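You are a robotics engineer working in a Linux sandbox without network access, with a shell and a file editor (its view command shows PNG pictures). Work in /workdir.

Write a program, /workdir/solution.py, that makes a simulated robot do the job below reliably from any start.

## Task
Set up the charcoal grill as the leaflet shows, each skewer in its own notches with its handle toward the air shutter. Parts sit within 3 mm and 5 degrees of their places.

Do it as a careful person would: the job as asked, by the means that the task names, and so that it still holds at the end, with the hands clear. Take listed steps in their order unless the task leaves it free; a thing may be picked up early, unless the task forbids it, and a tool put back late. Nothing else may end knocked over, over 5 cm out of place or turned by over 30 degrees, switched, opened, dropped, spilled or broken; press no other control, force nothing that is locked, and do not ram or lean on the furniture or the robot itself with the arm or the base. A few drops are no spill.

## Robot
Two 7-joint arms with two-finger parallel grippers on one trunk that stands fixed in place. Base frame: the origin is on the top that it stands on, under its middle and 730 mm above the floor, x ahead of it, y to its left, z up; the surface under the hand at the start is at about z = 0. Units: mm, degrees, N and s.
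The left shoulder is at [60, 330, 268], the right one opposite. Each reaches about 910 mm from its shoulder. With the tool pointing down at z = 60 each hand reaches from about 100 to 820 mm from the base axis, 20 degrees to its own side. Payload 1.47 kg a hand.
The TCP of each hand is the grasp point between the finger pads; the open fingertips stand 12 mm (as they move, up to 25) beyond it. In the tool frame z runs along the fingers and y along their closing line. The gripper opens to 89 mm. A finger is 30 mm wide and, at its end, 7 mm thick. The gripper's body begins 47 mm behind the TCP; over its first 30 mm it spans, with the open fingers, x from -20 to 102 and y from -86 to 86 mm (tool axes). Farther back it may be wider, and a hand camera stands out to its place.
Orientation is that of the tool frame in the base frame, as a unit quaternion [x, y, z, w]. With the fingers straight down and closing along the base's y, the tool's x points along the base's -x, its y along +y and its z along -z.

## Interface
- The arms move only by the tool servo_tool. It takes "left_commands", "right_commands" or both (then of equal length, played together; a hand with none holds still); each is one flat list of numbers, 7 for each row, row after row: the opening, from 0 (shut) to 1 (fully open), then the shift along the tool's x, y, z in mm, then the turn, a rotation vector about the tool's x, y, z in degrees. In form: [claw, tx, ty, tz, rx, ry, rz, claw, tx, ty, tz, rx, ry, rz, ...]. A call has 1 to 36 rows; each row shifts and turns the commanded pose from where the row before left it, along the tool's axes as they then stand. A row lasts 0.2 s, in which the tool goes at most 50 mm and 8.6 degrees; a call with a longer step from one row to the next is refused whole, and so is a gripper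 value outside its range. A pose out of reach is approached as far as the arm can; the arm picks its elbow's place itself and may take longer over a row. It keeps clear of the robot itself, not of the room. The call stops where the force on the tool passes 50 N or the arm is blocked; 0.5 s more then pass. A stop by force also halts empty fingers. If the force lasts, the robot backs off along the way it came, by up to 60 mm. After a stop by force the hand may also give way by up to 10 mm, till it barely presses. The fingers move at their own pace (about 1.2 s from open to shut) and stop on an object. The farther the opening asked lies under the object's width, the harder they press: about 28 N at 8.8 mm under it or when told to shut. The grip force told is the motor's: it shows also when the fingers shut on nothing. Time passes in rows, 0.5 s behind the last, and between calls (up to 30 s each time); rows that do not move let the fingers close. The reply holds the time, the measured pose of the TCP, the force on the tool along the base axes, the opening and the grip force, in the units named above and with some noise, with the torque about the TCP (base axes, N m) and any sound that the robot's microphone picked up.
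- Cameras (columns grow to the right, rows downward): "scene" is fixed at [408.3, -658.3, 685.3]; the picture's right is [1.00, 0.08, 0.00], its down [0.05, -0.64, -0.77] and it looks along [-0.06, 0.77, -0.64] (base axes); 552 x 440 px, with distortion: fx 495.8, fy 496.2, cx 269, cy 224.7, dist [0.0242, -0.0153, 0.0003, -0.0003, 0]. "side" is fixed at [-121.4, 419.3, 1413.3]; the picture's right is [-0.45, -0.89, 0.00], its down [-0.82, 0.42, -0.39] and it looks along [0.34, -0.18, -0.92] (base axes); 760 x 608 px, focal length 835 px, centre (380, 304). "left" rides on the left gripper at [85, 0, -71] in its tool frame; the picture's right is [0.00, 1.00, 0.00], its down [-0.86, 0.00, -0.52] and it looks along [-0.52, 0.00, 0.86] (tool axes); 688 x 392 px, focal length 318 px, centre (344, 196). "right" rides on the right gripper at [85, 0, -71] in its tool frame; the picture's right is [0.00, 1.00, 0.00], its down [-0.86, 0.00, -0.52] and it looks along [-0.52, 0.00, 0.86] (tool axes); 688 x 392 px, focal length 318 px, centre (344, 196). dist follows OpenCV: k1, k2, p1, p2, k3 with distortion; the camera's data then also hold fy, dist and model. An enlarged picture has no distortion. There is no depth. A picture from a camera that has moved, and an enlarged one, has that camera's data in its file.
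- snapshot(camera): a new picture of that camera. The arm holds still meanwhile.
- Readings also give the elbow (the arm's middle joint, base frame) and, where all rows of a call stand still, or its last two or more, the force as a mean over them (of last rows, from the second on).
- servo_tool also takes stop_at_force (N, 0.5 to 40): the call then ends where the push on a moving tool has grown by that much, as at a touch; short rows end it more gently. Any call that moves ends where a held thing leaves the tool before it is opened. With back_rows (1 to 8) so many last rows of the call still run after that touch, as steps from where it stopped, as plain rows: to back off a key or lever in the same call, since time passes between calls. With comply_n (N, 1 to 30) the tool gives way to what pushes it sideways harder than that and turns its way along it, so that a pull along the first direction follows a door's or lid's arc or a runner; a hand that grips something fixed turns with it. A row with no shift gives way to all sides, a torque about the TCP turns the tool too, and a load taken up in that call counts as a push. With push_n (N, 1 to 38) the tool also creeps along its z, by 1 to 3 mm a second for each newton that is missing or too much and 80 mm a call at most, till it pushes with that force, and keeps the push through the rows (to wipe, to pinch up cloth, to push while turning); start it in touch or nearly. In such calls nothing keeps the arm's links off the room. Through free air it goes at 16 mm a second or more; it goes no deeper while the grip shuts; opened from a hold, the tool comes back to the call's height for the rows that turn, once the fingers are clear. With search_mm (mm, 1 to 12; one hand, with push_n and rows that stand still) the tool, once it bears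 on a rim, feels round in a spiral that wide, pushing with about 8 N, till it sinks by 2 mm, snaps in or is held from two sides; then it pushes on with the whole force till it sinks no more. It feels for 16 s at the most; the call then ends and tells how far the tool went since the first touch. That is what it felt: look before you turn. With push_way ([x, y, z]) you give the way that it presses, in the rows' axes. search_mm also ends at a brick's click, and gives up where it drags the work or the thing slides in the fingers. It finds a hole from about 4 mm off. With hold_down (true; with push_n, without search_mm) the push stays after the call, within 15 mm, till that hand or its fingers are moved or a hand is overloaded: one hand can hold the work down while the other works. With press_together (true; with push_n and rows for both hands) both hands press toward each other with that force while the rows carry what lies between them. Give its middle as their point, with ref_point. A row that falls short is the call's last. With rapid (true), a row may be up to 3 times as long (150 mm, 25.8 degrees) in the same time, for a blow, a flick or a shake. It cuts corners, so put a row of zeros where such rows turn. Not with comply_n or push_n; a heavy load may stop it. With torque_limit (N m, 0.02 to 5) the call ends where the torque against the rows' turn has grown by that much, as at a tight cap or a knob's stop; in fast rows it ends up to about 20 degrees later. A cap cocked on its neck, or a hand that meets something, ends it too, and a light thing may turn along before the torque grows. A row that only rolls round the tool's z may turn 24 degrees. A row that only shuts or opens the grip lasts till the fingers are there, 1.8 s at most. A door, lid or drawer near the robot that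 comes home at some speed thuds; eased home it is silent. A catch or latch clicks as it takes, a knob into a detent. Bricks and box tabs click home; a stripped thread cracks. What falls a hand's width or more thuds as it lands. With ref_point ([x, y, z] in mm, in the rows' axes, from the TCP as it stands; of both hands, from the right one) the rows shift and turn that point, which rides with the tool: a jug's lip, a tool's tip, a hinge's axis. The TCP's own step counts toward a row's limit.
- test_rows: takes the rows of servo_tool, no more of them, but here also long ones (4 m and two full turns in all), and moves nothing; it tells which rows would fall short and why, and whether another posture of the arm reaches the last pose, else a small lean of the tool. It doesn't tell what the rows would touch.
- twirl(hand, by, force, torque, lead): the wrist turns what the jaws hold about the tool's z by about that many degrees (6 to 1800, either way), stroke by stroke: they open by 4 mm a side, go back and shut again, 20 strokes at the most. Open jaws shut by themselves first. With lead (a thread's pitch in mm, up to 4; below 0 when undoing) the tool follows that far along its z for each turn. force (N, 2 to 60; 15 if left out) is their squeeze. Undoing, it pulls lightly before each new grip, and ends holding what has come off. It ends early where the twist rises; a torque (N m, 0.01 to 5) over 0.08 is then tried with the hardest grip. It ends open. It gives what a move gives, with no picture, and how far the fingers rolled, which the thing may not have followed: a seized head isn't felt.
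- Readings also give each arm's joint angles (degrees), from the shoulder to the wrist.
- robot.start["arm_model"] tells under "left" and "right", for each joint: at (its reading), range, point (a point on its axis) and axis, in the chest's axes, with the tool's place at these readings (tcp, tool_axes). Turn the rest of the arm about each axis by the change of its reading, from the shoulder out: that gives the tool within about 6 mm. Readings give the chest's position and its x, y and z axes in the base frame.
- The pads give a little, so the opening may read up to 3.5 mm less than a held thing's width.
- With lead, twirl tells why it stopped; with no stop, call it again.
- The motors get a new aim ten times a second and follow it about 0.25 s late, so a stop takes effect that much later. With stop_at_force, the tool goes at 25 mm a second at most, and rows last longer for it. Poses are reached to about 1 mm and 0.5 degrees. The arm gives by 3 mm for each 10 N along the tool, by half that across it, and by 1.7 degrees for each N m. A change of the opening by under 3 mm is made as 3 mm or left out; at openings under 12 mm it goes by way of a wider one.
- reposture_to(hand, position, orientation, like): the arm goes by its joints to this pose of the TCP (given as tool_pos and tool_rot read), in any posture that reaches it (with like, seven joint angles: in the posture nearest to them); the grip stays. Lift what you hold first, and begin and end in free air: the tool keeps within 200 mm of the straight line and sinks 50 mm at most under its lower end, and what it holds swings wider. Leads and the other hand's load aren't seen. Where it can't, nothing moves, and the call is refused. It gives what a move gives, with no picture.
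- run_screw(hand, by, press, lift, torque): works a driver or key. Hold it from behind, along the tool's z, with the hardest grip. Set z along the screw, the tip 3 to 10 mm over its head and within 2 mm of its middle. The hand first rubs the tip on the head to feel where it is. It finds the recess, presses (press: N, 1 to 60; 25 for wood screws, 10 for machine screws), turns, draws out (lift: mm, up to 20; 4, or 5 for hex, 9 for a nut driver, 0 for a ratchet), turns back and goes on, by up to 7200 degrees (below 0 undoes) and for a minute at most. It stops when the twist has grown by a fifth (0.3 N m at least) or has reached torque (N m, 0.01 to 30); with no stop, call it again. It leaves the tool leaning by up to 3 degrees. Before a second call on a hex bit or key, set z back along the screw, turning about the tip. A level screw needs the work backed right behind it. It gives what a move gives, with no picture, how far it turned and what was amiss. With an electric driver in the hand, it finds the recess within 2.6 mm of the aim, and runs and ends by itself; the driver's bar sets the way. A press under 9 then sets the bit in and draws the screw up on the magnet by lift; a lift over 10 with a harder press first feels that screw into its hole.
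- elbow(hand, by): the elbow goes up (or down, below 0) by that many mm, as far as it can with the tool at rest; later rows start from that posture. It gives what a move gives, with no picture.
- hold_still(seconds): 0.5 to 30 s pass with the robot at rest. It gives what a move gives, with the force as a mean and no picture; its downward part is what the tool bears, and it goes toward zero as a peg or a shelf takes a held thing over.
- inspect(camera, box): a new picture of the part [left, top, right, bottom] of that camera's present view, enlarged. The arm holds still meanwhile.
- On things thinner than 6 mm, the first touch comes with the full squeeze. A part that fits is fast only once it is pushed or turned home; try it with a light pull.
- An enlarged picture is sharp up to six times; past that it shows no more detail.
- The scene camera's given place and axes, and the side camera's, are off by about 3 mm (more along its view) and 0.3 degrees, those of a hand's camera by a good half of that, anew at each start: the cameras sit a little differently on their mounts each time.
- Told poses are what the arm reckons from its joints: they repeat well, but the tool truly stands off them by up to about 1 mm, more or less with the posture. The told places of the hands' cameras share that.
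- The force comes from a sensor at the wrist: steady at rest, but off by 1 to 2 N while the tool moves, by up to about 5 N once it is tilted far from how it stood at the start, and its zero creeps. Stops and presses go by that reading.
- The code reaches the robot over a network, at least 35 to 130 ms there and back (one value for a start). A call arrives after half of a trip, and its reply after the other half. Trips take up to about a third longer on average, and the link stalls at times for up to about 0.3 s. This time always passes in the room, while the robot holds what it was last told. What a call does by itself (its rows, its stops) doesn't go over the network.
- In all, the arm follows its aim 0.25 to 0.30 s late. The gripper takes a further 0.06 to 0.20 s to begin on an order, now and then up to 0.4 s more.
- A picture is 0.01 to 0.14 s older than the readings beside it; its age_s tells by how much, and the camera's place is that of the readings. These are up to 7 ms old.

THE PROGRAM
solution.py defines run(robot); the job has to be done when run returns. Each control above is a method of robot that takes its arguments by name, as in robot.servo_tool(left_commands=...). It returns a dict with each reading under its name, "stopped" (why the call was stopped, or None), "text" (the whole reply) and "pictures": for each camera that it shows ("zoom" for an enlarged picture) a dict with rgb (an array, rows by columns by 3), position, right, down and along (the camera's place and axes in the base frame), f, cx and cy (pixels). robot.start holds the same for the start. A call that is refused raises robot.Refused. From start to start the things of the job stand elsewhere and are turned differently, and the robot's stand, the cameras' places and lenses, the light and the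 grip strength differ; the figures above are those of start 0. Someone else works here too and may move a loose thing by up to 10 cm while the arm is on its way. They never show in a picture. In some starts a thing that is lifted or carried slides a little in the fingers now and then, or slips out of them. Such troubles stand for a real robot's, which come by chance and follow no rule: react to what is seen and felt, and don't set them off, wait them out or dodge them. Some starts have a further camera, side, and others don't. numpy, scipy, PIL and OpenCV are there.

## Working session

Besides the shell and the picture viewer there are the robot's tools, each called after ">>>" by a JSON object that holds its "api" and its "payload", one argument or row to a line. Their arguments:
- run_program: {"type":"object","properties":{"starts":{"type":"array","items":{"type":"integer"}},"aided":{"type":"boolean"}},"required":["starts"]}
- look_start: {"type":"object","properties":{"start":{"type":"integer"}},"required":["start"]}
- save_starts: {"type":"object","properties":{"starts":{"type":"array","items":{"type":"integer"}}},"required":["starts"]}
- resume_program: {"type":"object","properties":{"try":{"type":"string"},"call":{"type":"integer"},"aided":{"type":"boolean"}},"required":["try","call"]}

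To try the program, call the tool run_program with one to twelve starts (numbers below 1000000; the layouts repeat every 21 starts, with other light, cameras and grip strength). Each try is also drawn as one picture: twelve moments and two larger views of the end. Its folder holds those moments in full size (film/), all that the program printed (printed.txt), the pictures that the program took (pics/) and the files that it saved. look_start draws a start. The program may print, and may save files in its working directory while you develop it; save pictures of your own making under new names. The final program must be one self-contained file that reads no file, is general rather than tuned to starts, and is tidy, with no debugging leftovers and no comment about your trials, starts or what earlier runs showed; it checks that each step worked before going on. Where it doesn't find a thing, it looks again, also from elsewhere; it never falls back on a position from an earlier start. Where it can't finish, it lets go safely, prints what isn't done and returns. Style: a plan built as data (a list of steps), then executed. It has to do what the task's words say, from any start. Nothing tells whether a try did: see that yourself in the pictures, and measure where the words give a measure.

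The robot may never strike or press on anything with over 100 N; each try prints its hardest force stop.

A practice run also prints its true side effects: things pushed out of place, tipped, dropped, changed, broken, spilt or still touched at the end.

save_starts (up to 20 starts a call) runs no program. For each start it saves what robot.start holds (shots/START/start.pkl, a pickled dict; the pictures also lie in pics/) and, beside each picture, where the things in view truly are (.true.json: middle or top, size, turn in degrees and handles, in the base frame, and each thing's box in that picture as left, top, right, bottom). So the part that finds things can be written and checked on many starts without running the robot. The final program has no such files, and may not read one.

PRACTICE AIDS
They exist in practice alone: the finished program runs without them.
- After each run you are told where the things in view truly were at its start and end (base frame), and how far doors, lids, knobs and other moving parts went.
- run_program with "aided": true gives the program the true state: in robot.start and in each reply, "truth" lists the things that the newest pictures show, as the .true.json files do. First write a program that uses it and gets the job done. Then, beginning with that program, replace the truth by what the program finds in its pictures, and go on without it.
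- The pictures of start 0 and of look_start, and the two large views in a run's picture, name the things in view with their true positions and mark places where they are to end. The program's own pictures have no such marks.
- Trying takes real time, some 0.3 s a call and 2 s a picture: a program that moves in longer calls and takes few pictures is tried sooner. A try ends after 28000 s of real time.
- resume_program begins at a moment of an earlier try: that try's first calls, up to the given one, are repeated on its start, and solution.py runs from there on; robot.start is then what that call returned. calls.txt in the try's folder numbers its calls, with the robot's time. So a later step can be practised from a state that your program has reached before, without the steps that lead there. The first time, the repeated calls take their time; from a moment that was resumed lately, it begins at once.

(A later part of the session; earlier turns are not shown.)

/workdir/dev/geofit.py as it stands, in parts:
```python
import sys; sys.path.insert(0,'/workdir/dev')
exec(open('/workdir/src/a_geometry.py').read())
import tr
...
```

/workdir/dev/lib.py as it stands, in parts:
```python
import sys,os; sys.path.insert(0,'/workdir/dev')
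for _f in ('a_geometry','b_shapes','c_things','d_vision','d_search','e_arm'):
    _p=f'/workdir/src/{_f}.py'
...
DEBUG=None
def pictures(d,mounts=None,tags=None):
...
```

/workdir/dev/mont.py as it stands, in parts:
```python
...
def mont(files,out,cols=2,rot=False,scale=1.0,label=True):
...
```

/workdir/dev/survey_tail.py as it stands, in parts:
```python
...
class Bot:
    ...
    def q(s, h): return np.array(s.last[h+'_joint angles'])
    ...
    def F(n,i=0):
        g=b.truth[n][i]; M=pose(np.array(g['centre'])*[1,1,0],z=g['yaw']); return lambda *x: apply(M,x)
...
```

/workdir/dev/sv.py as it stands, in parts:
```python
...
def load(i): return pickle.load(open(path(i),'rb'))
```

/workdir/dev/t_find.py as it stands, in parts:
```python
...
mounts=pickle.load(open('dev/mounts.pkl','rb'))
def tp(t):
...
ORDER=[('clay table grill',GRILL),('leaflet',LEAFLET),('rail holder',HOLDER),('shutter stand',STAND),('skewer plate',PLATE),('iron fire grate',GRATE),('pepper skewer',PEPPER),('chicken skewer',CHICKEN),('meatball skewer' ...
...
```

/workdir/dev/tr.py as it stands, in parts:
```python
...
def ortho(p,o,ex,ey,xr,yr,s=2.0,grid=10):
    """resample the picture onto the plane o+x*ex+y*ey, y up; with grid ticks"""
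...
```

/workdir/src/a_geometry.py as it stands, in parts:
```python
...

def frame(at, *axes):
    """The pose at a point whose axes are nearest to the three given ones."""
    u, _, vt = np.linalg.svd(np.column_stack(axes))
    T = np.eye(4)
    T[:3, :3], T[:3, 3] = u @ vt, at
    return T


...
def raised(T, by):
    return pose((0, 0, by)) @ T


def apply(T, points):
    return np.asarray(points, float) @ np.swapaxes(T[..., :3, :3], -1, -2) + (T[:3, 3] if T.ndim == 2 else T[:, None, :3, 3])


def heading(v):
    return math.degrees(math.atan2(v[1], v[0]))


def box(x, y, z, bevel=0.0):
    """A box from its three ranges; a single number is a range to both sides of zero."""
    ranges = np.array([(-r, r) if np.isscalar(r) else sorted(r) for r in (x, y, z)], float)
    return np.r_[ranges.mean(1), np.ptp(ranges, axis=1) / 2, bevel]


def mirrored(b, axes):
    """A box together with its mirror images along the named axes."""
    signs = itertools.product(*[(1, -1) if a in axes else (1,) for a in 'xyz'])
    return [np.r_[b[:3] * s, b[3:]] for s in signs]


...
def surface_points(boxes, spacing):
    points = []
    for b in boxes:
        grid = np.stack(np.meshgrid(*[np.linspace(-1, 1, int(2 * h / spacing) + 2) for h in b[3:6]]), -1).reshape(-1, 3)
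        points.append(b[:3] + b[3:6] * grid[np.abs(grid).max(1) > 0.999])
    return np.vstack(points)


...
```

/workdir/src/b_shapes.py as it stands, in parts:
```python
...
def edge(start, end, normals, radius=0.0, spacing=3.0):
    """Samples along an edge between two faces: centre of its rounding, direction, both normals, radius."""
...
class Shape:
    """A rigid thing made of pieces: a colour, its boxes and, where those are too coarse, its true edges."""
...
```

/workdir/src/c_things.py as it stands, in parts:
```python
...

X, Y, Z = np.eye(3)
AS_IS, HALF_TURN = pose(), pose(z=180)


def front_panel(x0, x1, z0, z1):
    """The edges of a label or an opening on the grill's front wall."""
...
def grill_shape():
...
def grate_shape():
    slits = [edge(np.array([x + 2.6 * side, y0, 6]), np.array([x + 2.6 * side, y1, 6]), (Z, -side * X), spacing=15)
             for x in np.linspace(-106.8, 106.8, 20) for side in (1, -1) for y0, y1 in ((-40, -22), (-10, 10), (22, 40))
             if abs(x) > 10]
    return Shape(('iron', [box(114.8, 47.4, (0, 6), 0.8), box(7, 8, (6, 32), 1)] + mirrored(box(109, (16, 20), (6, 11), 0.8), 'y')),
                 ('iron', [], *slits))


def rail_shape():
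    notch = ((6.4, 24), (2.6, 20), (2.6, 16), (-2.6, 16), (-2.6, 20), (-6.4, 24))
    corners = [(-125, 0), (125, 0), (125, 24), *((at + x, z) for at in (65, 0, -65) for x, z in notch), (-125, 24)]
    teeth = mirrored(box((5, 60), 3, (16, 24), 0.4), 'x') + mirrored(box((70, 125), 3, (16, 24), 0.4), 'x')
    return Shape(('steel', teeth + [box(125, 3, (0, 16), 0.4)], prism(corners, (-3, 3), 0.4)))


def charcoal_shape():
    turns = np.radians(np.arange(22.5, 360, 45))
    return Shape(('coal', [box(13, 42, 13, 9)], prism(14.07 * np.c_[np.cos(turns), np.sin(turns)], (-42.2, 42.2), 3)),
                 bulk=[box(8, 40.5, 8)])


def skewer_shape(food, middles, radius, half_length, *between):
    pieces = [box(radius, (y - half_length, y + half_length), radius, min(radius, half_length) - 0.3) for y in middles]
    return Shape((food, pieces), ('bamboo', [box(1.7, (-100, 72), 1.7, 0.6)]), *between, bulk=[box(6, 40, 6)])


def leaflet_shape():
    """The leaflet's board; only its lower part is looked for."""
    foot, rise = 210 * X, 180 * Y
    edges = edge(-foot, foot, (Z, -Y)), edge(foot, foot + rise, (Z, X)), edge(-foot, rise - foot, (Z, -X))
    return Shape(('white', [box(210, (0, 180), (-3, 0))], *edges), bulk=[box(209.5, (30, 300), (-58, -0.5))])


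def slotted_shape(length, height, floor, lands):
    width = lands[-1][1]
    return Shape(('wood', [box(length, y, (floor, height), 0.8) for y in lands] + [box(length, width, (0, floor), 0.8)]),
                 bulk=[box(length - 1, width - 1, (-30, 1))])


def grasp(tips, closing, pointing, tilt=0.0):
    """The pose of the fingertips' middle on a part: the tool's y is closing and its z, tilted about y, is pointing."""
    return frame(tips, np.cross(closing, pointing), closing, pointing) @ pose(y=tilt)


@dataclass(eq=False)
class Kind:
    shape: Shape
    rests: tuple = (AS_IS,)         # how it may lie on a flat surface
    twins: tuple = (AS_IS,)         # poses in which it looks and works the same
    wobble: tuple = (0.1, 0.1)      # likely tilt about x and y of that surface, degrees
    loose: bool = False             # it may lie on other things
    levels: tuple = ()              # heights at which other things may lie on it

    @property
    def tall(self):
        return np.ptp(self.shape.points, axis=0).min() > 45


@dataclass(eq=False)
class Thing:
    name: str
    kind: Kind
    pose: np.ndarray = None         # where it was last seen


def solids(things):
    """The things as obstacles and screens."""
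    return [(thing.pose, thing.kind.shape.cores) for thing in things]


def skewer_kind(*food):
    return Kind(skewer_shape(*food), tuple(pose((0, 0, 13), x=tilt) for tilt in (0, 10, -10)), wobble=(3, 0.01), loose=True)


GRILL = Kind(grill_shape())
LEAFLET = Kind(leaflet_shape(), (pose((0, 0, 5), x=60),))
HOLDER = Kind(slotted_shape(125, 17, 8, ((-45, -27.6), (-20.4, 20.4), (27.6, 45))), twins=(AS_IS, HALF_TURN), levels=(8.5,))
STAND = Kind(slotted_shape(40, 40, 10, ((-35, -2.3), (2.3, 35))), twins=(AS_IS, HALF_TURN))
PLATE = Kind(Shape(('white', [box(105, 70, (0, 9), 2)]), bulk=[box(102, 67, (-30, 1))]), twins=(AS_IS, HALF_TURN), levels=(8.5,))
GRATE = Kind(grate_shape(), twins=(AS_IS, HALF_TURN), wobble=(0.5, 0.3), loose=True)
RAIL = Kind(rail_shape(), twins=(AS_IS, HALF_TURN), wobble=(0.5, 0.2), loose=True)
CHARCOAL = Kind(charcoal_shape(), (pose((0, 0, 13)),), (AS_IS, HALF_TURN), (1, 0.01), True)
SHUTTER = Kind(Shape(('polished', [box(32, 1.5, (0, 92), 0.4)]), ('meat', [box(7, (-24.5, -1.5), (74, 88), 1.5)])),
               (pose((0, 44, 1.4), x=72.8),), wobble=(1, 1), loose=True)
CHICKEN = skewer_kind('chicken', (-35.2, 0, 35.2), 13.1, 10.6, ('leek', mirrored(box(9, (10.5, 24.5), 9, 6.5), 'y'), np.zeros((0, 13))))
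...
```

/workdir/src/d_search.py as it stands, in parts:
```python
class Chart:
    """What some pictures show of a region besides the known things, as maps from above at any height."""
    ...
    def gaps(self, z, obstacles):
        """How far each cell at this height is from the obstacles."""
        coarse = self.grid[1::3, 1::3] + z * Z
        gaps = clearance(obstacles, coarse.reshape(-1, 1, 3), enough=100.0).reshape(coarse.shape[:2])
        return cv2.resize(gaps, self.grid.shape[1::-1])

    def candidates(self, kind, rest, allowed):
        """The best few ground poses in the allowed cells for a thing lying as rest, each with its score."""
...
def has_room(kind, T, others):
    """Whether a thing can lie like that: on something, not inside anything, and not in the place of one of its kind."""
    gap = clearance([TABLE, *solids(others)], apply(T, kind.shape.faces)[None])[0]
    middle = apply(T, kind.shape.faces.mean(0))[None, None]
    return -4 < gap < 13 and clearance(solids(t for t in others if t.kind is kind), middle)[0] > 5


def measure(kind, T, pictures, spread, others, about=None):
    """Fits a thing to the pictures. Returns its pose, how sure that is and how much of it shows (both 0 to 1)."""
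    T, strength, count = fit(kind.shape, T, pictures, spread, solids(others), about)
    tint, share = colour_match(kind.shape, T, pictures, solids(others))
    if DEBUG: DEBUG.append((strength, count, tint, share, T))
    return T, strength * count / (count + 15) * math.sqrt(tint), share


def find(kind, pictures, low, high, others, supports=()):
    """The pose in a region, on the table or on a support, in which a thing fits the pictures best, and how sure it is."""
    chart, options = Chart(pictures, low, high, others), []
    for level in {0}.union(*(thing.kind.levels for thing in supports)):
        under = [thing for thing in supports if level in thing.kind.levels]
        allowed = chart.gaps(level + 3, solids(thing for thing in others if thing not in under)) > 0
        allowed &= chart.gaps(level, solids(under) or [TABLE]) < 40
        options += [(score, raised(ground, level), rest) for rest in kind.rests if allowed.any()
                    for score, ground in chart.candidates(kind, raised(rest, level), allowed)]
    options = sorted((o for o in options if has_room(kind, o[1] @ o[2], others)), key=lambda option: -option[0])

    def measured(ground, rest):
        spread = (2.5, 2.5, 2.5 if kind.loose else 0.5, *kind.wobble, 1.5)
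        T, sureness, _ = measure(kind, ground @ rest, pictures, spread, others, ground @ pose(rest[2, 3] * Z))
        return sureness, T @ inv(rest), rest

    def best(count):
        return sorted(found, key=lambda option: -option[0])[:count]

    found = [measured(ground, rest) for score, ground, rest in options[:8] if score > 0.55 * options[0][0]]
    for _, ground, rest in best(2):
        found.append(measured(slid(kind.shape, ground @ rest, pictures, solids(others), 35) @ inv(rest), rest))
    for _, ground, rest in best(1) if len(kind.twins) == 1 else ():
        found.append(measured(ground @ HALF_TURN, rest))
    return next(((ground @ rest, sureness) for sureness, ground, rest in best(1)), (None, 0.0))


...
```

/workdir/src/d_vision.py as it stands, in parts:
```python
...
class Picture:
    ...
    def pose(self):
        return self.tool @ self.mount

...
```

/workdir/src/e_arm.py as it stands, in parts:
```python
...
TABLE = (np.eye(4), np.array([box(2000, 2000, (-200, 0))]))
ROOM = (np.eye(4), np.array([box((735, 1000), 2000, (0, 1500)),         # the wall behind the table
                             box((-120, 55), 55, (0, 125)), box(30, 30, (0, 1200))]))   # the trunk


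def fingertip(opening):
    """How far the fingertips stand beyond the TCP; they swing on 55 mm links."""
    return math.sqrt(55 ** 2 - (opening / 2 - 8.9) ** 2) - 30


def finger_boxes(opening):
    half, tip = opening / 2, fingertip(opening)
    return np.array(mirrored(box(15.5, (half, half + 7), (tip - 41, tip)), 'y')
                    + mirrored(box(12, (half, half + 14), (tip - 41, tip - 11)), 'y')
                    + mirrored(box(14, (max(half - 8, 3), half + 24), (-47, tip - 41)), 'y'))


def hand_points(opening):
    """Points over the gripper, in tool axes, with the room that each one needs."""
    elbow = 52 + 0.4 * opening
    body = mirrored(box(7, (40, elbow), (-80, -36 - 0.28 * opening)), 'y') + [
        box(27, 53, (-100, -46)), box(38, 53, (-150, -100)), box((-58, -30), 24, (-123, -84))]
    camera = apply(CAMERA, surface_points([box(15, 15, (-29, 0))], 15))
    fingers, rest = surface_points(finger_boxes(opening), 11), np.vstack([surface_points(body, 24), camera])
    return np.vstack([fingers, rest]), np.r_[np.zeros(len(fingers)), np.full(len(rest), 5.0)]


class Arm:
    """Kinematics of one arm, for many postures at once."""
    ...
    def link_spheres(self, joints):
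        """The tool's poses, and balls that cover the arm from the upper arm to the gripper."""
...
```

```bash
cd /workdir; python3 - <<'E'
p='src/d_search.py'; s=open(p).read()
s=s.replace("""    chart, options = Chart(pictures, low, high, others), []
""","""    options = []
""")
s=s.replace("""        allowed = chart.gaps(level + 3, solids(thing for thing in others if thing not in under)) > 0
        allowed &= chart.gaps(level, solids(under) or [TABLE]) < 40
        options += [(score, raised(ground, level), rest) for rest in kind.rests if allowed.any()
                    for score, ground in chart.candidates(kind, raised(rest, level), allowed)]
""","""        chart = Chart(pictures, low, high, [thing for thing in others if thing not in under])
        allowed = (chart.gaps(level + 3, solids(chart.known)) > 0) & (chart.gaps(level, solids(under) or [TABLE]) < 40)
        options += [(score, raised(ground, level), rest) for rest in kind.rests if allowed.any()
                    for score, ground in chart.candidates(kind, raised(rest, level), allowed)]
""")
s=s.replace("    options = sorted((o for o in options if has_room","    if DEBUG: DEBUG[0] = options\n    options = sorted((o for o in options if has_room")
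open(p,'w').write(s)
E
cat > dev/t1.py <<'E'
from t_find import *
for i,n,K in ((3,'notched rail',RAIL),(11,'notched rail',RAIL),(9,'notched rail',RAIL),(16,'notched rail',RAIL),(14,'notched rail',RAIL)):
    d=sv.load(i); ps=pictures(d,mounts[i],('overview',)); d['truth']['clay table grill']=[t for p in ps for t in p.truth if 'grill' in t['name']][:1]
    known=[Thing(m,KK,measure(KK,tp(t),ps,(2,2,1,.1,.1,1),[])[0]) for m,KK in dict(ORDER).items() for t in d['truth'][m] if m!=n and 'charc' not in m]
    print(i,[(t['centre'],t['yaw']) for t in d['truth'][n]])
    for k in range(2):
        lib.DEBUG=[0]; T,s=find(K,ps,(20,-400),(730,780),known,known)
        print('  ',[(round(float(s),2),*g[:3,3].astype(int).tolist(),int(has_room(K,g@r,known))) for s,g,r in sorted(lib.DEBUG[0],key=lambda o:-o[0])[:10]])
        print('    ',[(round(float(a),2),round(float(b),2),*F[:3,3].astype(int).tolist(),int(heading(F[:,0]))) for a,c,b,_,F in lib.DEBUG[1:]])
        known.append(Thing(n,K,T))
E
dev/py dev/t1.py
```

```text
3 [([303.0, 610.0, 20.0], -93.0), ([450.0, 591.0, 12.0], 72.0)]
   [(0.28, 368, -44, 8, 1), (0.27, 368, -20, 8, 1), (0.26, 452, 596, 0, 1), (0.25, 368, -68, 8, 1), (0.24, 304, 612, 8, 1), (0.22, 368, 4, 8, 1), (0.21, 444, 572, 0, 1), (0.2, 468, 652, 0, 1), (0.19, 304, 588, 8, 1), (0.19, 304, 636, 8, 1)]
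     [(0.22, 0.38, 367, -43, 6, 90), (0.28, 0.38, 367, -20, 6, 90), (0.34, 0.69, 450, 593, 0, 71), (0.21, 0.38, 367, -68, 6, 90), (0.46, 0.61, 302, 610, 7, 87), (0.26, 0.34, 367, 4, 6, 90), (0.24, 0.66, 443, 571, 0, 71), (0.21, 0.59, 470, 653, 0, 72), (0.45, 0.61, 302, 610, 7, 87), (0.37, 0.69, 450, 592, 0, 71)]
   [(0.28, 368, -44, 8, 1), (0.27, 368, -20, 8, 1), (0.26, 452, 596, 0, 1), (0.25, 368, -68, 8, 1), (0.22, 368, 4, 8, 1), (0.21, 444, 572, 0, 1), (0.2, 468, 652, 0, 1), (0.19, 464, 628, 0, 1), (0.16, 368, -44, 0, 1), (0.16, 368, -20, 0, 1)]
     [(0.22, 0.38, 367, -43, 6, 90), (0.28, 0.38, 367, -20, 6, 90), (0.34, 0.69, 450, 593, 0, 71), (0.21, 0.38, 367, -68, 6, 90), (0.26, 0.34, 367, 4, 6, 90), (0.24, 0.66, 443, 571, 0, 71), (0.21, 0.59, 470, 653, 0, 72), (0.27, 0.66, 461, 627, 0, 71), (0.37, 0.69, 450, 592, 0, 71), (0.28, 0.66, 461, 627, 0, 71)]
11 [([456.0, 472.0, 12.0], 87.0), ([251.0, 569.0, 12.0], 83.0)]
   [(0.28, 456, 472, 0, 1), (0.26, 452, 468, 8, 1), (0.22, 348, -40, 8, 1), (0.21, 252, 572, 0, 1), (0.21, 348, -16, 8, 1), (0.21, 452, 444, 8, 1), (0.21, 456, 492, 8, 1), (0.21, 460, 536, 0, 1), (0.2, 348, -64, 8, 1), (0.2, 452, 448, 0, 1)]
     [(0.26, 0.65, 455, 472, 0, 86), (0.25, 0.65, 454, 467, 6, 86), (0.19, 0.42, 346, -41, 7, 90), (0.17, 0.49, 251, 572, 1, 83), (0.21, 0.41, 346, -16, 7, 91), (0.23, 0.59, 452, 445, 9, 86), (0.22, 0.61, 455, 493, 7, 86), (0.18, 0.56, 459, 537, 0, 86), (0.26, 0.65, 455, 472, 0, 86), (0.26, 0.64, 454, 468, 5, 86)]
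   [(0.22, 348, -40, 8, 1), (0.21, 252, 572, 0, 1), (0.21, 348, -16, 8, 1), (0.2, 348, -64, 8, 1), (0.17, 248, 548, 0, 1), (0.17, 212, -76, 8, 1), (0.17, 348, -88, 8, 1), (0.16, 260, 636, 0, 1), (0.16, 348, -32, 0, 1), (0.16, 348, -8, 0, 0)]
     [(0.19, 0.42, 346, -41, 7, 90), (0.17, 0.49, 251, 572, 1, 83), (0.21, 0.41, 346, -16, 7, 91), (0.18, 0.4, 347, -65, 6, 90), (0.16, 0.5, 246, 546, 0, 82), (0.16, 0.35, 213, -75, 7, 91), (0.17, 0.39, 347, -88, 6, 90), (0.13, 0.39, 257, 634, 0, 82), (0.17, 0.37, 345, 15, 6, 91), (0.16, 0.4, 347, -49, 6, 90)]
9 [([339.0, 423.0, 20.0], -79.0), ([115.0, 541.0, 12.0], -90.0)]
   [(0.26, 340, 420, 8, 1), (0.2, 328, 480, 8, 1), (0.19, 336, 444, 8, 1), (0.18, 344, 396, 8, 1), (0.15, 112, 540, 0, 1), (0.14, 312, -172, 8, 1), (0.13, 304, -148, 8, 1), (0.11, 112, 516, 0, 1), (0.11, 496, 248, 0, 1), (0.11, 112, 564, 0, 1)]
     [(0.47, 0.63, 338, 422, 8, 101), (0.25, 0.5, 327, 479, 8, 101), (0.37, 0.61, 334, 443, 7, 101), (0.4, 0.6, 343, 395, 8, 101), (0.18, 0.19, 113, 540, 0, 90), (0.47, 0.64, 338, 423, 7, 101), (0.4, 0.59, 343, 394, 7, 101)]
   [(0.15, 112, 540, 0, 1), (0.14, 312, -172, 8, 1), (0.13, 304, -148, 8, 1), (0.13, 316, -196, 8, 1), (0.12, 192, -240, 8, 1), (0.12, 408, 424, 8, 1), (0.11, 112, 516, 0, 1), (0.11, 404, 448, 8, 1), (0.11, 496, 248, 0, 1), (0.11, 112, 564, 0, 1)]
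     [(0.18, 0.19, 113, 540, 0, 90), (0.1, 0.35, 310, -172, 5, 105), (0.12, 0.37, 301, -147, 3, 105), (0.13, 0.39, 312, -196, 13, 106), (0.05, 0.31, 192, -240, 7, 106), (0.12, 0.23, 409, 424, 7, 100), (0.11, 0.17, 113, 515, -1, 89), (0.08, 0.22, 405, 448, 7, 101), (0.14, 0.38, 314, -202, 14, 106), (0.18, 0.19, 113, 540, 0, 90)]
16 [([468.0, 27.0, 12.0], 88.0), ([131.0, -160.0, 12.0], -84.0)]
   [(0.27, 468, 28, 0, 1), (0.21, 468, 4, 0, 1), (0.21, 468, 92, 0, 1), (0.21, 468, 52, 0, 1), (0.19, 424, 160, 8, 1), (0.18, 424, 184, 8, 1), (0.18, 424, 136, 8, 1), (0.16, 424, 208, 8, 1), (0.15, 132, -160, 0, 1), (0.13, 428, 212, 0, 1)]
     [(0.24, 0.69, 469, 27, 0, 88), (0.2, 0.67, 468, 6, 0, 88), (0.13, 0.53, 470, 91, 1, 88), (0.18, 0.63, 470, 52, 0, 88), (0.1, 0.23, 422, 160, 7, 90), (0.07, 0.22, 422, 183, 8, 90), (0.1, 0.22, 422, 136, 8, 90), (0.06, 0.2, 421, 208, 7, 90), (0.27, 0.69, 469, 26, 1, 88), (0.22, 0.68, 469, 9, 0, 88)]
   [(0.19, 424, 160, 8, 1), (0.18, 424, 184, 8, 1), (0.18, 424, 136, 8, 1), (0.16, 424, 208, 8, 1), (0.15, 432, 160, 0, 1), (0.15, 132, -160, 0, 1), (0.14, 432, 184, 0, 1), (0.13, 432, 136, 0, 1), (0.13, 428, 212, 0, 1), (0.13, 164, 496, 0, 1)]
     [(0.1, 0.23, 422, 160, 7, 90), (0.07, 0.22, 422, 183, 8, 90), (0.1, 0.22, 422, 136, 8, 90), (0.06, 0.2, 421, 208, 7, 90), (0.09, 0.26, 428, 159, 0, 90), (0.17, 0.14, 132, -160, 0, 96), (0.07, 0.25, 428, 183, 0, 90), (0.07, 0.26, 428, 136, 0, 89), (0.17, 0.14, 132, -160, 0, 96), (0.11, 0.23, 422, 157, 7, 90)]
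14 [([396.0, 551.0, 20.0], -86.0), ([444.0, 554.0, 20.0], -86.0)]
   [(0.26, 332, -72, 8, 1), (0.25, 332, -48, 8, 1), (0.24, 332, -96, 8, 1), (0.23, 396, 552, 8, 1), (0.22, 332, -120, 8, 1), (0.21, 444, 556, 8, 1), (0.2, 392, 612, 8, 1), (0.19, 440, 616, 8, 1), (0.18, 332, -80, 0, 1), (0.16, 328, -24, 0, 1)]
     [(0.21, 0.43, 329, -72, 5, 91), (0.18, 0.41, 329, -47, 5, 91), (0.19, 0.44, 330, -96, 6, 91), (0.4, 0.55, 396, 551, 8, 94), (0.21, 0.43, 330, -120, 5, 91), (0.38, 0.55, 444, 555, 8, 94), (0.17, 0.48, 391, 615, 9, 94), (0.14, 0.46, 439, 618, 9, 94), (0.41, 0.55, 396, 551, 8, 94), (0.38, 0.55, 444, 555, 8, 94)]
   [(0.26, 332, -72, 8, 1), (0.25, 332, -48, 8, 1), (0.24, 332, -96, 8, 1), (0.22, 332, -120, 8, 1), (0.21, 444, 556, 8, 1), (0.19, 440, 616, 8, 1), (0.18, 332, -80, 0, 1), (0.16, 440, 584, 8, 1), (0.16, 328, -24, 0, 1), (0.16, 332, -56, 0, 1)]
     [(0.21, 0.43, 329, -72, 5, 91), (0.18, 0.41, 329, -47, 5, 91), (0.19, 0.44, 330, -96, 6, 91), (0.21, 0.43, 330, -120, 5, 91), (0.38, 0.55, 444, 555, 8, 94), (0.14, 0.46, 439, 618, 9, 94), (0.19, 0.44, 329, -79, 0, 91), (0.18, 0.49, 442, 582, 8, 94), (0.38, 0.55, 444, 555, 8, 94), (0.22, 0.43, 329, -72, 4, 91)]
```

```bash
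cd /workdir; cat > dev/t1.py <<'E'
from t_find import *
import tr
ims=[]
for i in (16,):
    d=sv.load(i); ps=pictures(d,mounts[i],('overview',))
    p=ps[2]; q=dict(rgb=(255*(p.rgb/255.)**.7).astype(np.uint8),position=p.pose[:3,3],right=p.pose[:3,0],down=p.pose[:3,1],along=p.pose[:3,2],f=p.f,cx=344,cy=196); print(p.pose[:3,3])
    ims.append(q['rgb'][:,:,::-1].copy())
    ims.append(tr.ortho(q,(0,0,-730),(1,0,0),(0,1,0),(-300,1000),(300,1400),.4,50))
    for c in ('scene','side'):
        s=d['start']['pictures'].get(c)
        if s: ims.append(s['rgb'][:,:,::-1].copy())
mont(ims,'v/a.png',2)
A=Arm(d['start']['arm_model']['left'],np.array(d['start']['chest position']))
print(A.low,A.high)
for j2,j4 in ((-10,125),(-20,135),(-30,140),(0,145),(-10,140),(-20,150)):
    T,B,r=A.link_spheres([90,j2,0,j4,0,180-j2-j4,0]); print(j2,j4,T[0,:3,3],B[0,1],B[0,2])
E
dev/py dev/t1.py
```

```text
[338.95 558.78 538.33]
[-175. -116. -175.   -3. -175.  -95. -175.] [175. 118. 175. 181. 175. 178. 175.]
-10 125 [ 60.13 -89.99 244.55] [ 60.   329.23 565.83] [ 60.02 -13.93 491.32]
-20 135 [ 60.13 -38.27 240.16] [ 60.   380.95 561.44] [ 60.02  37.78 486.93]
-30 140 [ 60.12   6.7  257.04] [ 60.   431.11 548.14] [ 60.02  82.75 503.82]
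0 145 [ 60.13 -58.44  78.29] [ 60.   277.55 561.18] [ 60.02  17.61 325.06]
-10 140 [ 60.13 -59.01 158.27] [ 60.   329.23 565.83] [ 60.02  17.05 405.04]
-20 150 [ 60.12  -7.3  153.88] [ 60.   380.95 561.44] [ 60.02  68.76 400.65]
```

View /workdir/v/a.png

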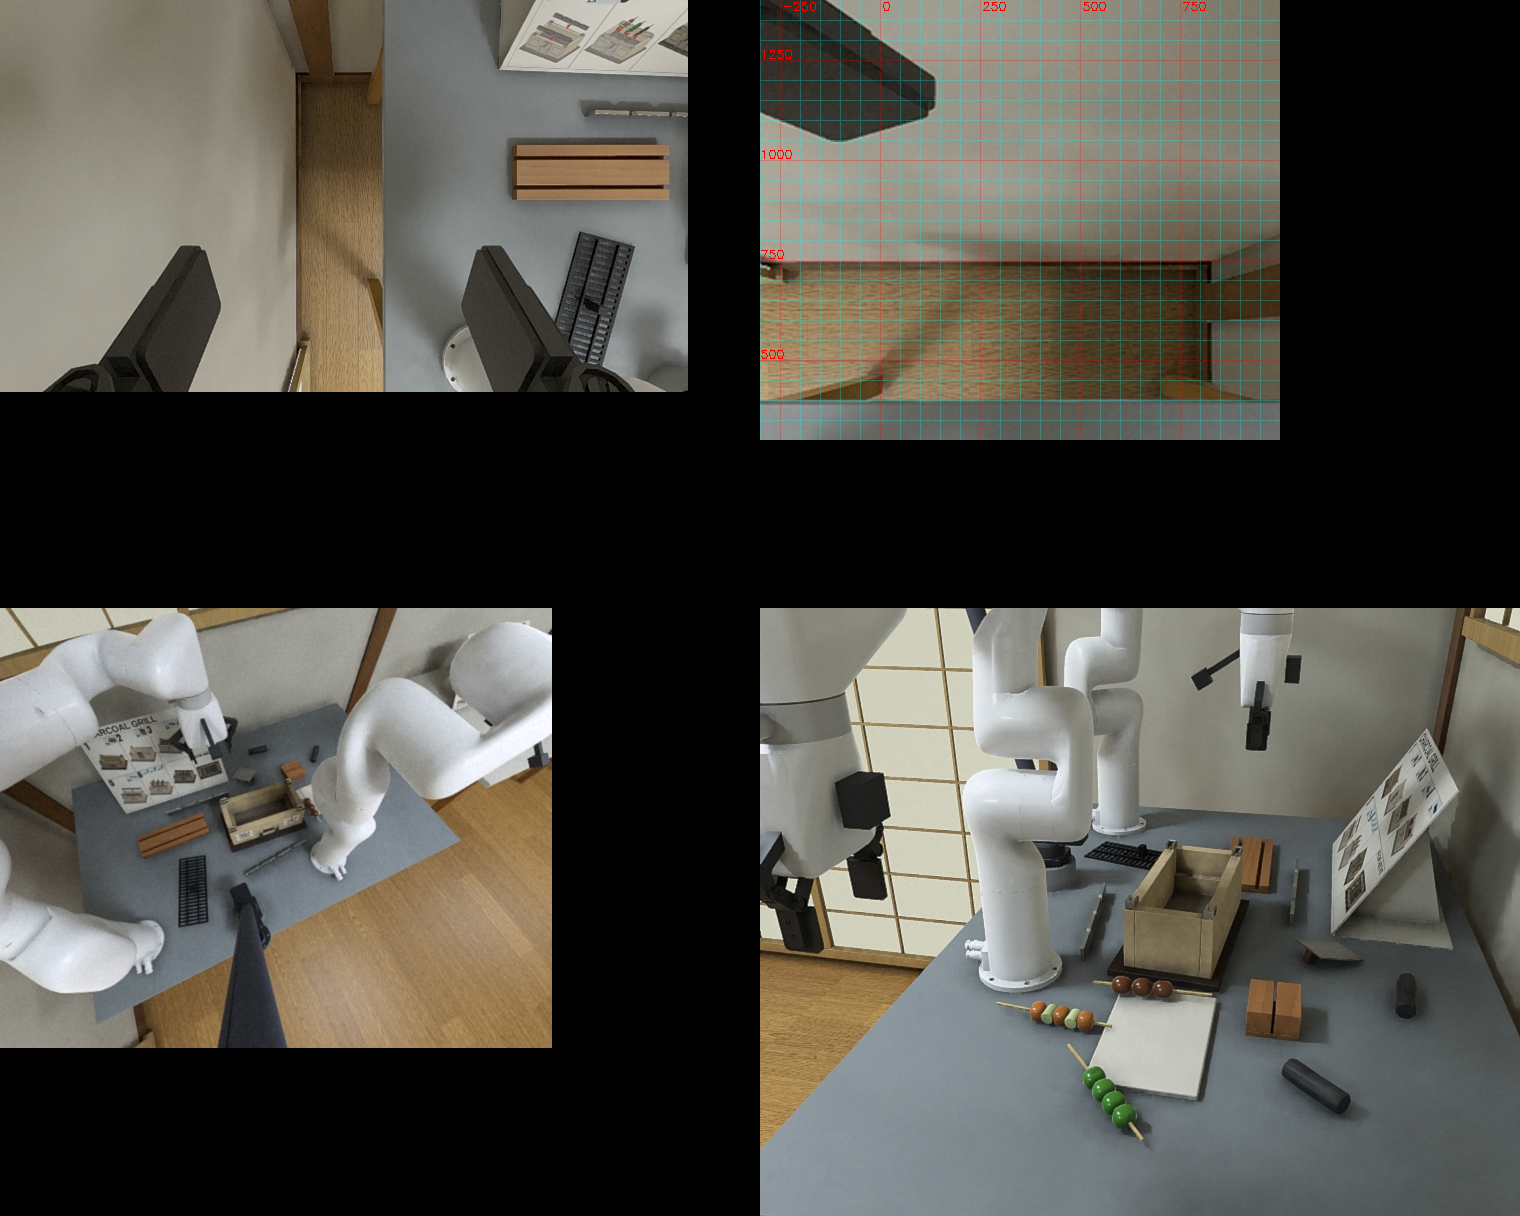

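```bash
cd /workdir; python3 - <<'E'
p='src/c_things.py'; s=open(p).read()
a=s.index('def grasp('); 
s=s[:a]+'''@dataclass(eq=False)
class Grasp:
    tool: np.ndarray                # the tool's pose in the thing's frame
    width: float                    # of the thing between the fingers
    cost: float

    @property
    def opening(self):
        return min(self.width + 18, 80)


def grasps(tips, closings, width, tilts=(0, 15, -15, 30, -30), cost=0.0):
    """Grasps from above with the fingertips at a point, tilted about the closing line without reaching deeper."""
    return [Grasp(frame(tips + 12 * math.sin(math.radians(abs(tilt))) * Z, np.cross(Z, closing), closing, -Z)
                  @ pose(y=tilt) @ pose(-fingertip(width) * Z), width, cost + (tilt / 25) ** 2)
            for closing in closings for tilt in tilts]


@dataclass(eq=False)
class Kind:
    shape: Shape
    rests: tuple = (AS_IS,)         # how it may lie on a flat surface
    twins: tuple = (AS_IS,)         # poses in which it looks and works the same
    wobble: tuple = (0.1, 0.1)      # likely tilt about x and y of that surface, degrees
    levels: tuple = ()              # heights at which other things may lie on it
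    grasps: tuple = ()

    @property
    def tall(self):
        return np.ptp(self.shape.points, axis=0).min() > 45

    @property
    def radius(self):
        return norm(self.shape.points, axis=1).max()


@dataclass(eq=False)
class Thing:
    name: str
    kind: Kind
    pose: np.ndarray = None         # where it was last seen

    @property
    def middle(self):
        return apply(self.pose, self.kind.shape.faces.mean(0))


def solids(things):
    """The things as obstacles and screens."""
    return [(thing.pose, thing.kind.shape.cores) for thing in things]


def skewer_kind(*food):
    """A skewer is held by its handle only, with the camera over the food."""
    return Kind(skewer_shape(*food), tuple(pose((0, 0, 13), x=tilt) for tilt in (0, 10, -10)), wobble=(3, 0.01),
                grasps=grasps((0, -82, -6), [-X], 3.4) + grasps((0, -92, -6), [-X], 3.4, cost=1.5))


def shutter_kind():
    """The shutter is held by its side edges from behind, so high up that its foot can enter the guides."""
    holds = [Grasp(frame((0, -3, 70), -Y, X, -Z) @ pose(y=lean) @ pose((15.5, 0, -fingertip(64))), 64, ((lean - 50) / 12) ** 2)
             for lean in (42, 50, 58)]
    return Kind(Shape(('polished', [box(32, 1.5, (0, 92), 0.4)]), ('meat', [box(7, (-24.5, -1.5), (74, 88), 1.5)])),
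                (pose((0, 44, 1.4), x=72.8),), wobble=(1, 1), grasps=holds)


BOTH_WAYS = (AS_IS, HALF_TURN)
GRILL = Kind(grill_shape())
LEAFLET = Kind(leaflet_shape(), (pose((0, 0, 5), x=60),))
HOLDER = Kind(slotted_shape(125, 17, 8, ((-45, -27.6), (-20.4, 20.4), (27.6, 45))), twins=BOTH_WAYS, levels=(8.5,))
STAND = Kind(slotted_shape(40, 40, 10, ((-35, -2.3), (2.3, 35))), twins=BOTH_WAYS)
PLATE = Kind(Shape(('white', [box(105, 70, (0, 9), 2)]), bulk=[box(102, 67, (-30, 1))]), twins=BOTH_WAYS, levels=(8.5,))
SHUTTER = shutter_kind()
GRATE = Kind(grate_shape(), twins=BOTH_WAYS, wobble=(0.5, 0.3),
             grasps=grasps((0, 0, 13), [X, -X], 14) + grasps((0, 0, 15), [Y, -Y], 16, cost=0.5))
CHARCOAL = Kind(charcoal_shape(), (pose((0, 0, 13)),), BOTH_WAYS, (1, 0.01), grasps=grasps((0, 0, -5), [X, -X], 26))
RAIL = Kind(rail_shape(), twins=BOTH_WAYS, wobble=(0.5, 0.2),
            grasps=[g for x in (0, 30, -30) for g in grasps((x, 0, 12), [Y, -Y], 6, cost=abs(x) / 20)])
CHICKEN = skewer_kind('chicken', (-35.2, 0, 35.2), 13.1, 10.6, ('leek', mirrored(box(9, (10.5, 24.5), 9, 6.5), 'y'), np.zeros((0, 13))))
PEPPER = skewer_kind('pepper', (-33.8, -11.3, 11.3, 33.8), 13, 11.5)
MEATBALL = skewer_kind('meat', (-30.2, 0, 30.2), 12.5, 14.2)
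'''
s=s.replace("X, Y, Z = np.eye(3)\nAS_IS, HALF_TURN = pose(), pose(z=180)\n\n\n","")
open(p,'w').write(s)

p='src/a_geometry.py'; s=open(p).read()
s=s.replace('''def frame(at''','''X, Y, Z = np.eye(3)
AS_IS, HALF_TURN = pose(), pose(z=180)


def frame(at''')
open(p,'w').write(s)

p='src/d_search.py'; s=open(p).read()
s=s.replace("2.5 if kind.loose else 0.5","2.5 if kind.grasps else 0.5")
s=s.replace("    if DEBUG: DEBUG[0] = options\n","")
s=s.replace("    if DEBUG: DEBUG.append((strength, count, tint, share, T))","    if DEBUG: DEBUG.append((strength, count, tint, share, T))  #D")
open(p,'w').write(s)

p='src/e_arm.py'; s=open(p).read()
s=s.replace('''ROOM = (np.eye(4), np.array([box((735, 1000), 2000, (0, 1500)),         # the wall behind the table
                             box((-120, 55), 55, (0, 125)), box(30, 30, (0, 1200))]))   # the trunk
''','''TRUNK = (np.eye(4), np.array([box((-120, 55), 55, (0, 125)), box((-300, 30), 30, (0, 1200))]))
''')
s=s.replace('''def hand_points(''','''def finger_shape():
    """The edges of the open fingers, in tool axes."""
    rows = []
    for side in (Y, -Y):
        for start, end, normals in (((15.5, 51.8, 2), (15.5, 51.8, 8), (X, side)), ((15.5, 46.8, 9.45), (15.5, 49.9, 9.45), (X, Z)),
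                                    ((-11, 44.4, 9.85), (11, 44.4, 9.85), (-side, Z)), ((7, 59.1, -19), (7, 59.1, -3), (X, side)),
                                    ((-14.15, 44.4, -22), (-14.15, 44.4, 6), (-side, -X))):
            rows.append(edge(start * (X + side + Z), end * (X + side + Z), normals, spacing=0.8))
    return Shape(('rubber', [box(2, 2, 2)], *rows))


def hand_points(''')
open(p,'w').write(s)
E
git mv 2>/dev/null; mv src/e_arm.py src/b_tarm.py; mv src/b_tarm.py src/c_arm.py
sed -i "s/('a_geometry','b_shapes','c_things','d_vision','d_search','e_arm')/('a_geometry','b_shapes','c_arm','c_things','d_vision','d_search','f_body','g_scene','h_job')/" dev/lib.py
sed -i "s/K.loose/K.grasps/" dev/t_find.py
cat > dev/t1.py <<'E'
from lib import *
for g in SHUTTER.grasps:
    P=apply(g.tool,surface_points(finger_boxes(64),3)); R=SHUTTER.rests[0]
    print(g.tool[:3,0],g.tool[:3,2],'tips',apply(g.tool,[0,0,fingertip(64)]),'lowest on table',apply(R,P)[:,2].min().round(1),'lowest behind',P[P[:,1]>1.5,2].min().round(1), 'body',apply(R@g.tool,hand_points(80)[0])[hand_points(80)[1]>0,2].min().round(1))
    # plate line in tool frame
    print('   ',apply(inv(g.tool),[[32,0,92],[32,0,70]])-[0,0,fingertip(64)])
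for K in (PEPPER,RAIL,GRATE): print([ (g.tool[:3,0].round(1).tolist(),g.tool[:3,3].round(0).tolist()) for g in K.grasps[:3]], np.linalg.det(K.grasps[0].tool))
E
dev/py dev/t1.py
```

```text
[ 0.   -0.74  0.67] [ 0.   -0.67 -0.74] tips [  0.   -14.52  80.37] lowest on table 3.4 lowest behind 76.5 body 32.6
    [[ -3.01  32.   -18.36]
 [-17.73  32.    -2.01]]
[ 0.   -0.64  0.77] [ 0.   -0.77 -0.64] tips [  0.   -12.96  81.87] lowest on table 7.2 lowest behind 75.6 body 52.0
    [[ -0.58  32.   -16.44]
 [-17.43  32.    -2.3 ]]
[ 0.   -0.53  0.85] [ 0.   -0.85 -0.53] tips [  0.   -11.21  83.14] lowest on table 11.3 lowest behind 73.1 body 70.7
    [[  1.57  32.   -14.2 ]
 [-17.09  32.    -2.54]]
[([0.0, -1.0, 0.0], [0.0, -82.0, 19.0]), ([0.0, -1.0, 0.3], [0.0, -76.0, 21.0]), ([0.0, -1.0, -0.3], [0.0, -88.0, 21.0])] 1.0
[([-1.0, 0.0, 0.0], [0.0, 0.0, 37.0]), ([-1.0, 0.0, 0.3], [6.0, 0.0, 39.0]), ([-1.0, 0.0, -0.3], [-6.0, 0.0, 39.0])] 1.0
[([0.0, 1.0, 0.0], [0.0, 0.0, 38.0]), ([0.0, 1.0, 0.3], [0.0, -6.0, 40.0]), ([0.0, 1.0, -0.3], [0.0, 6.0, 40.0])] 1.0
```

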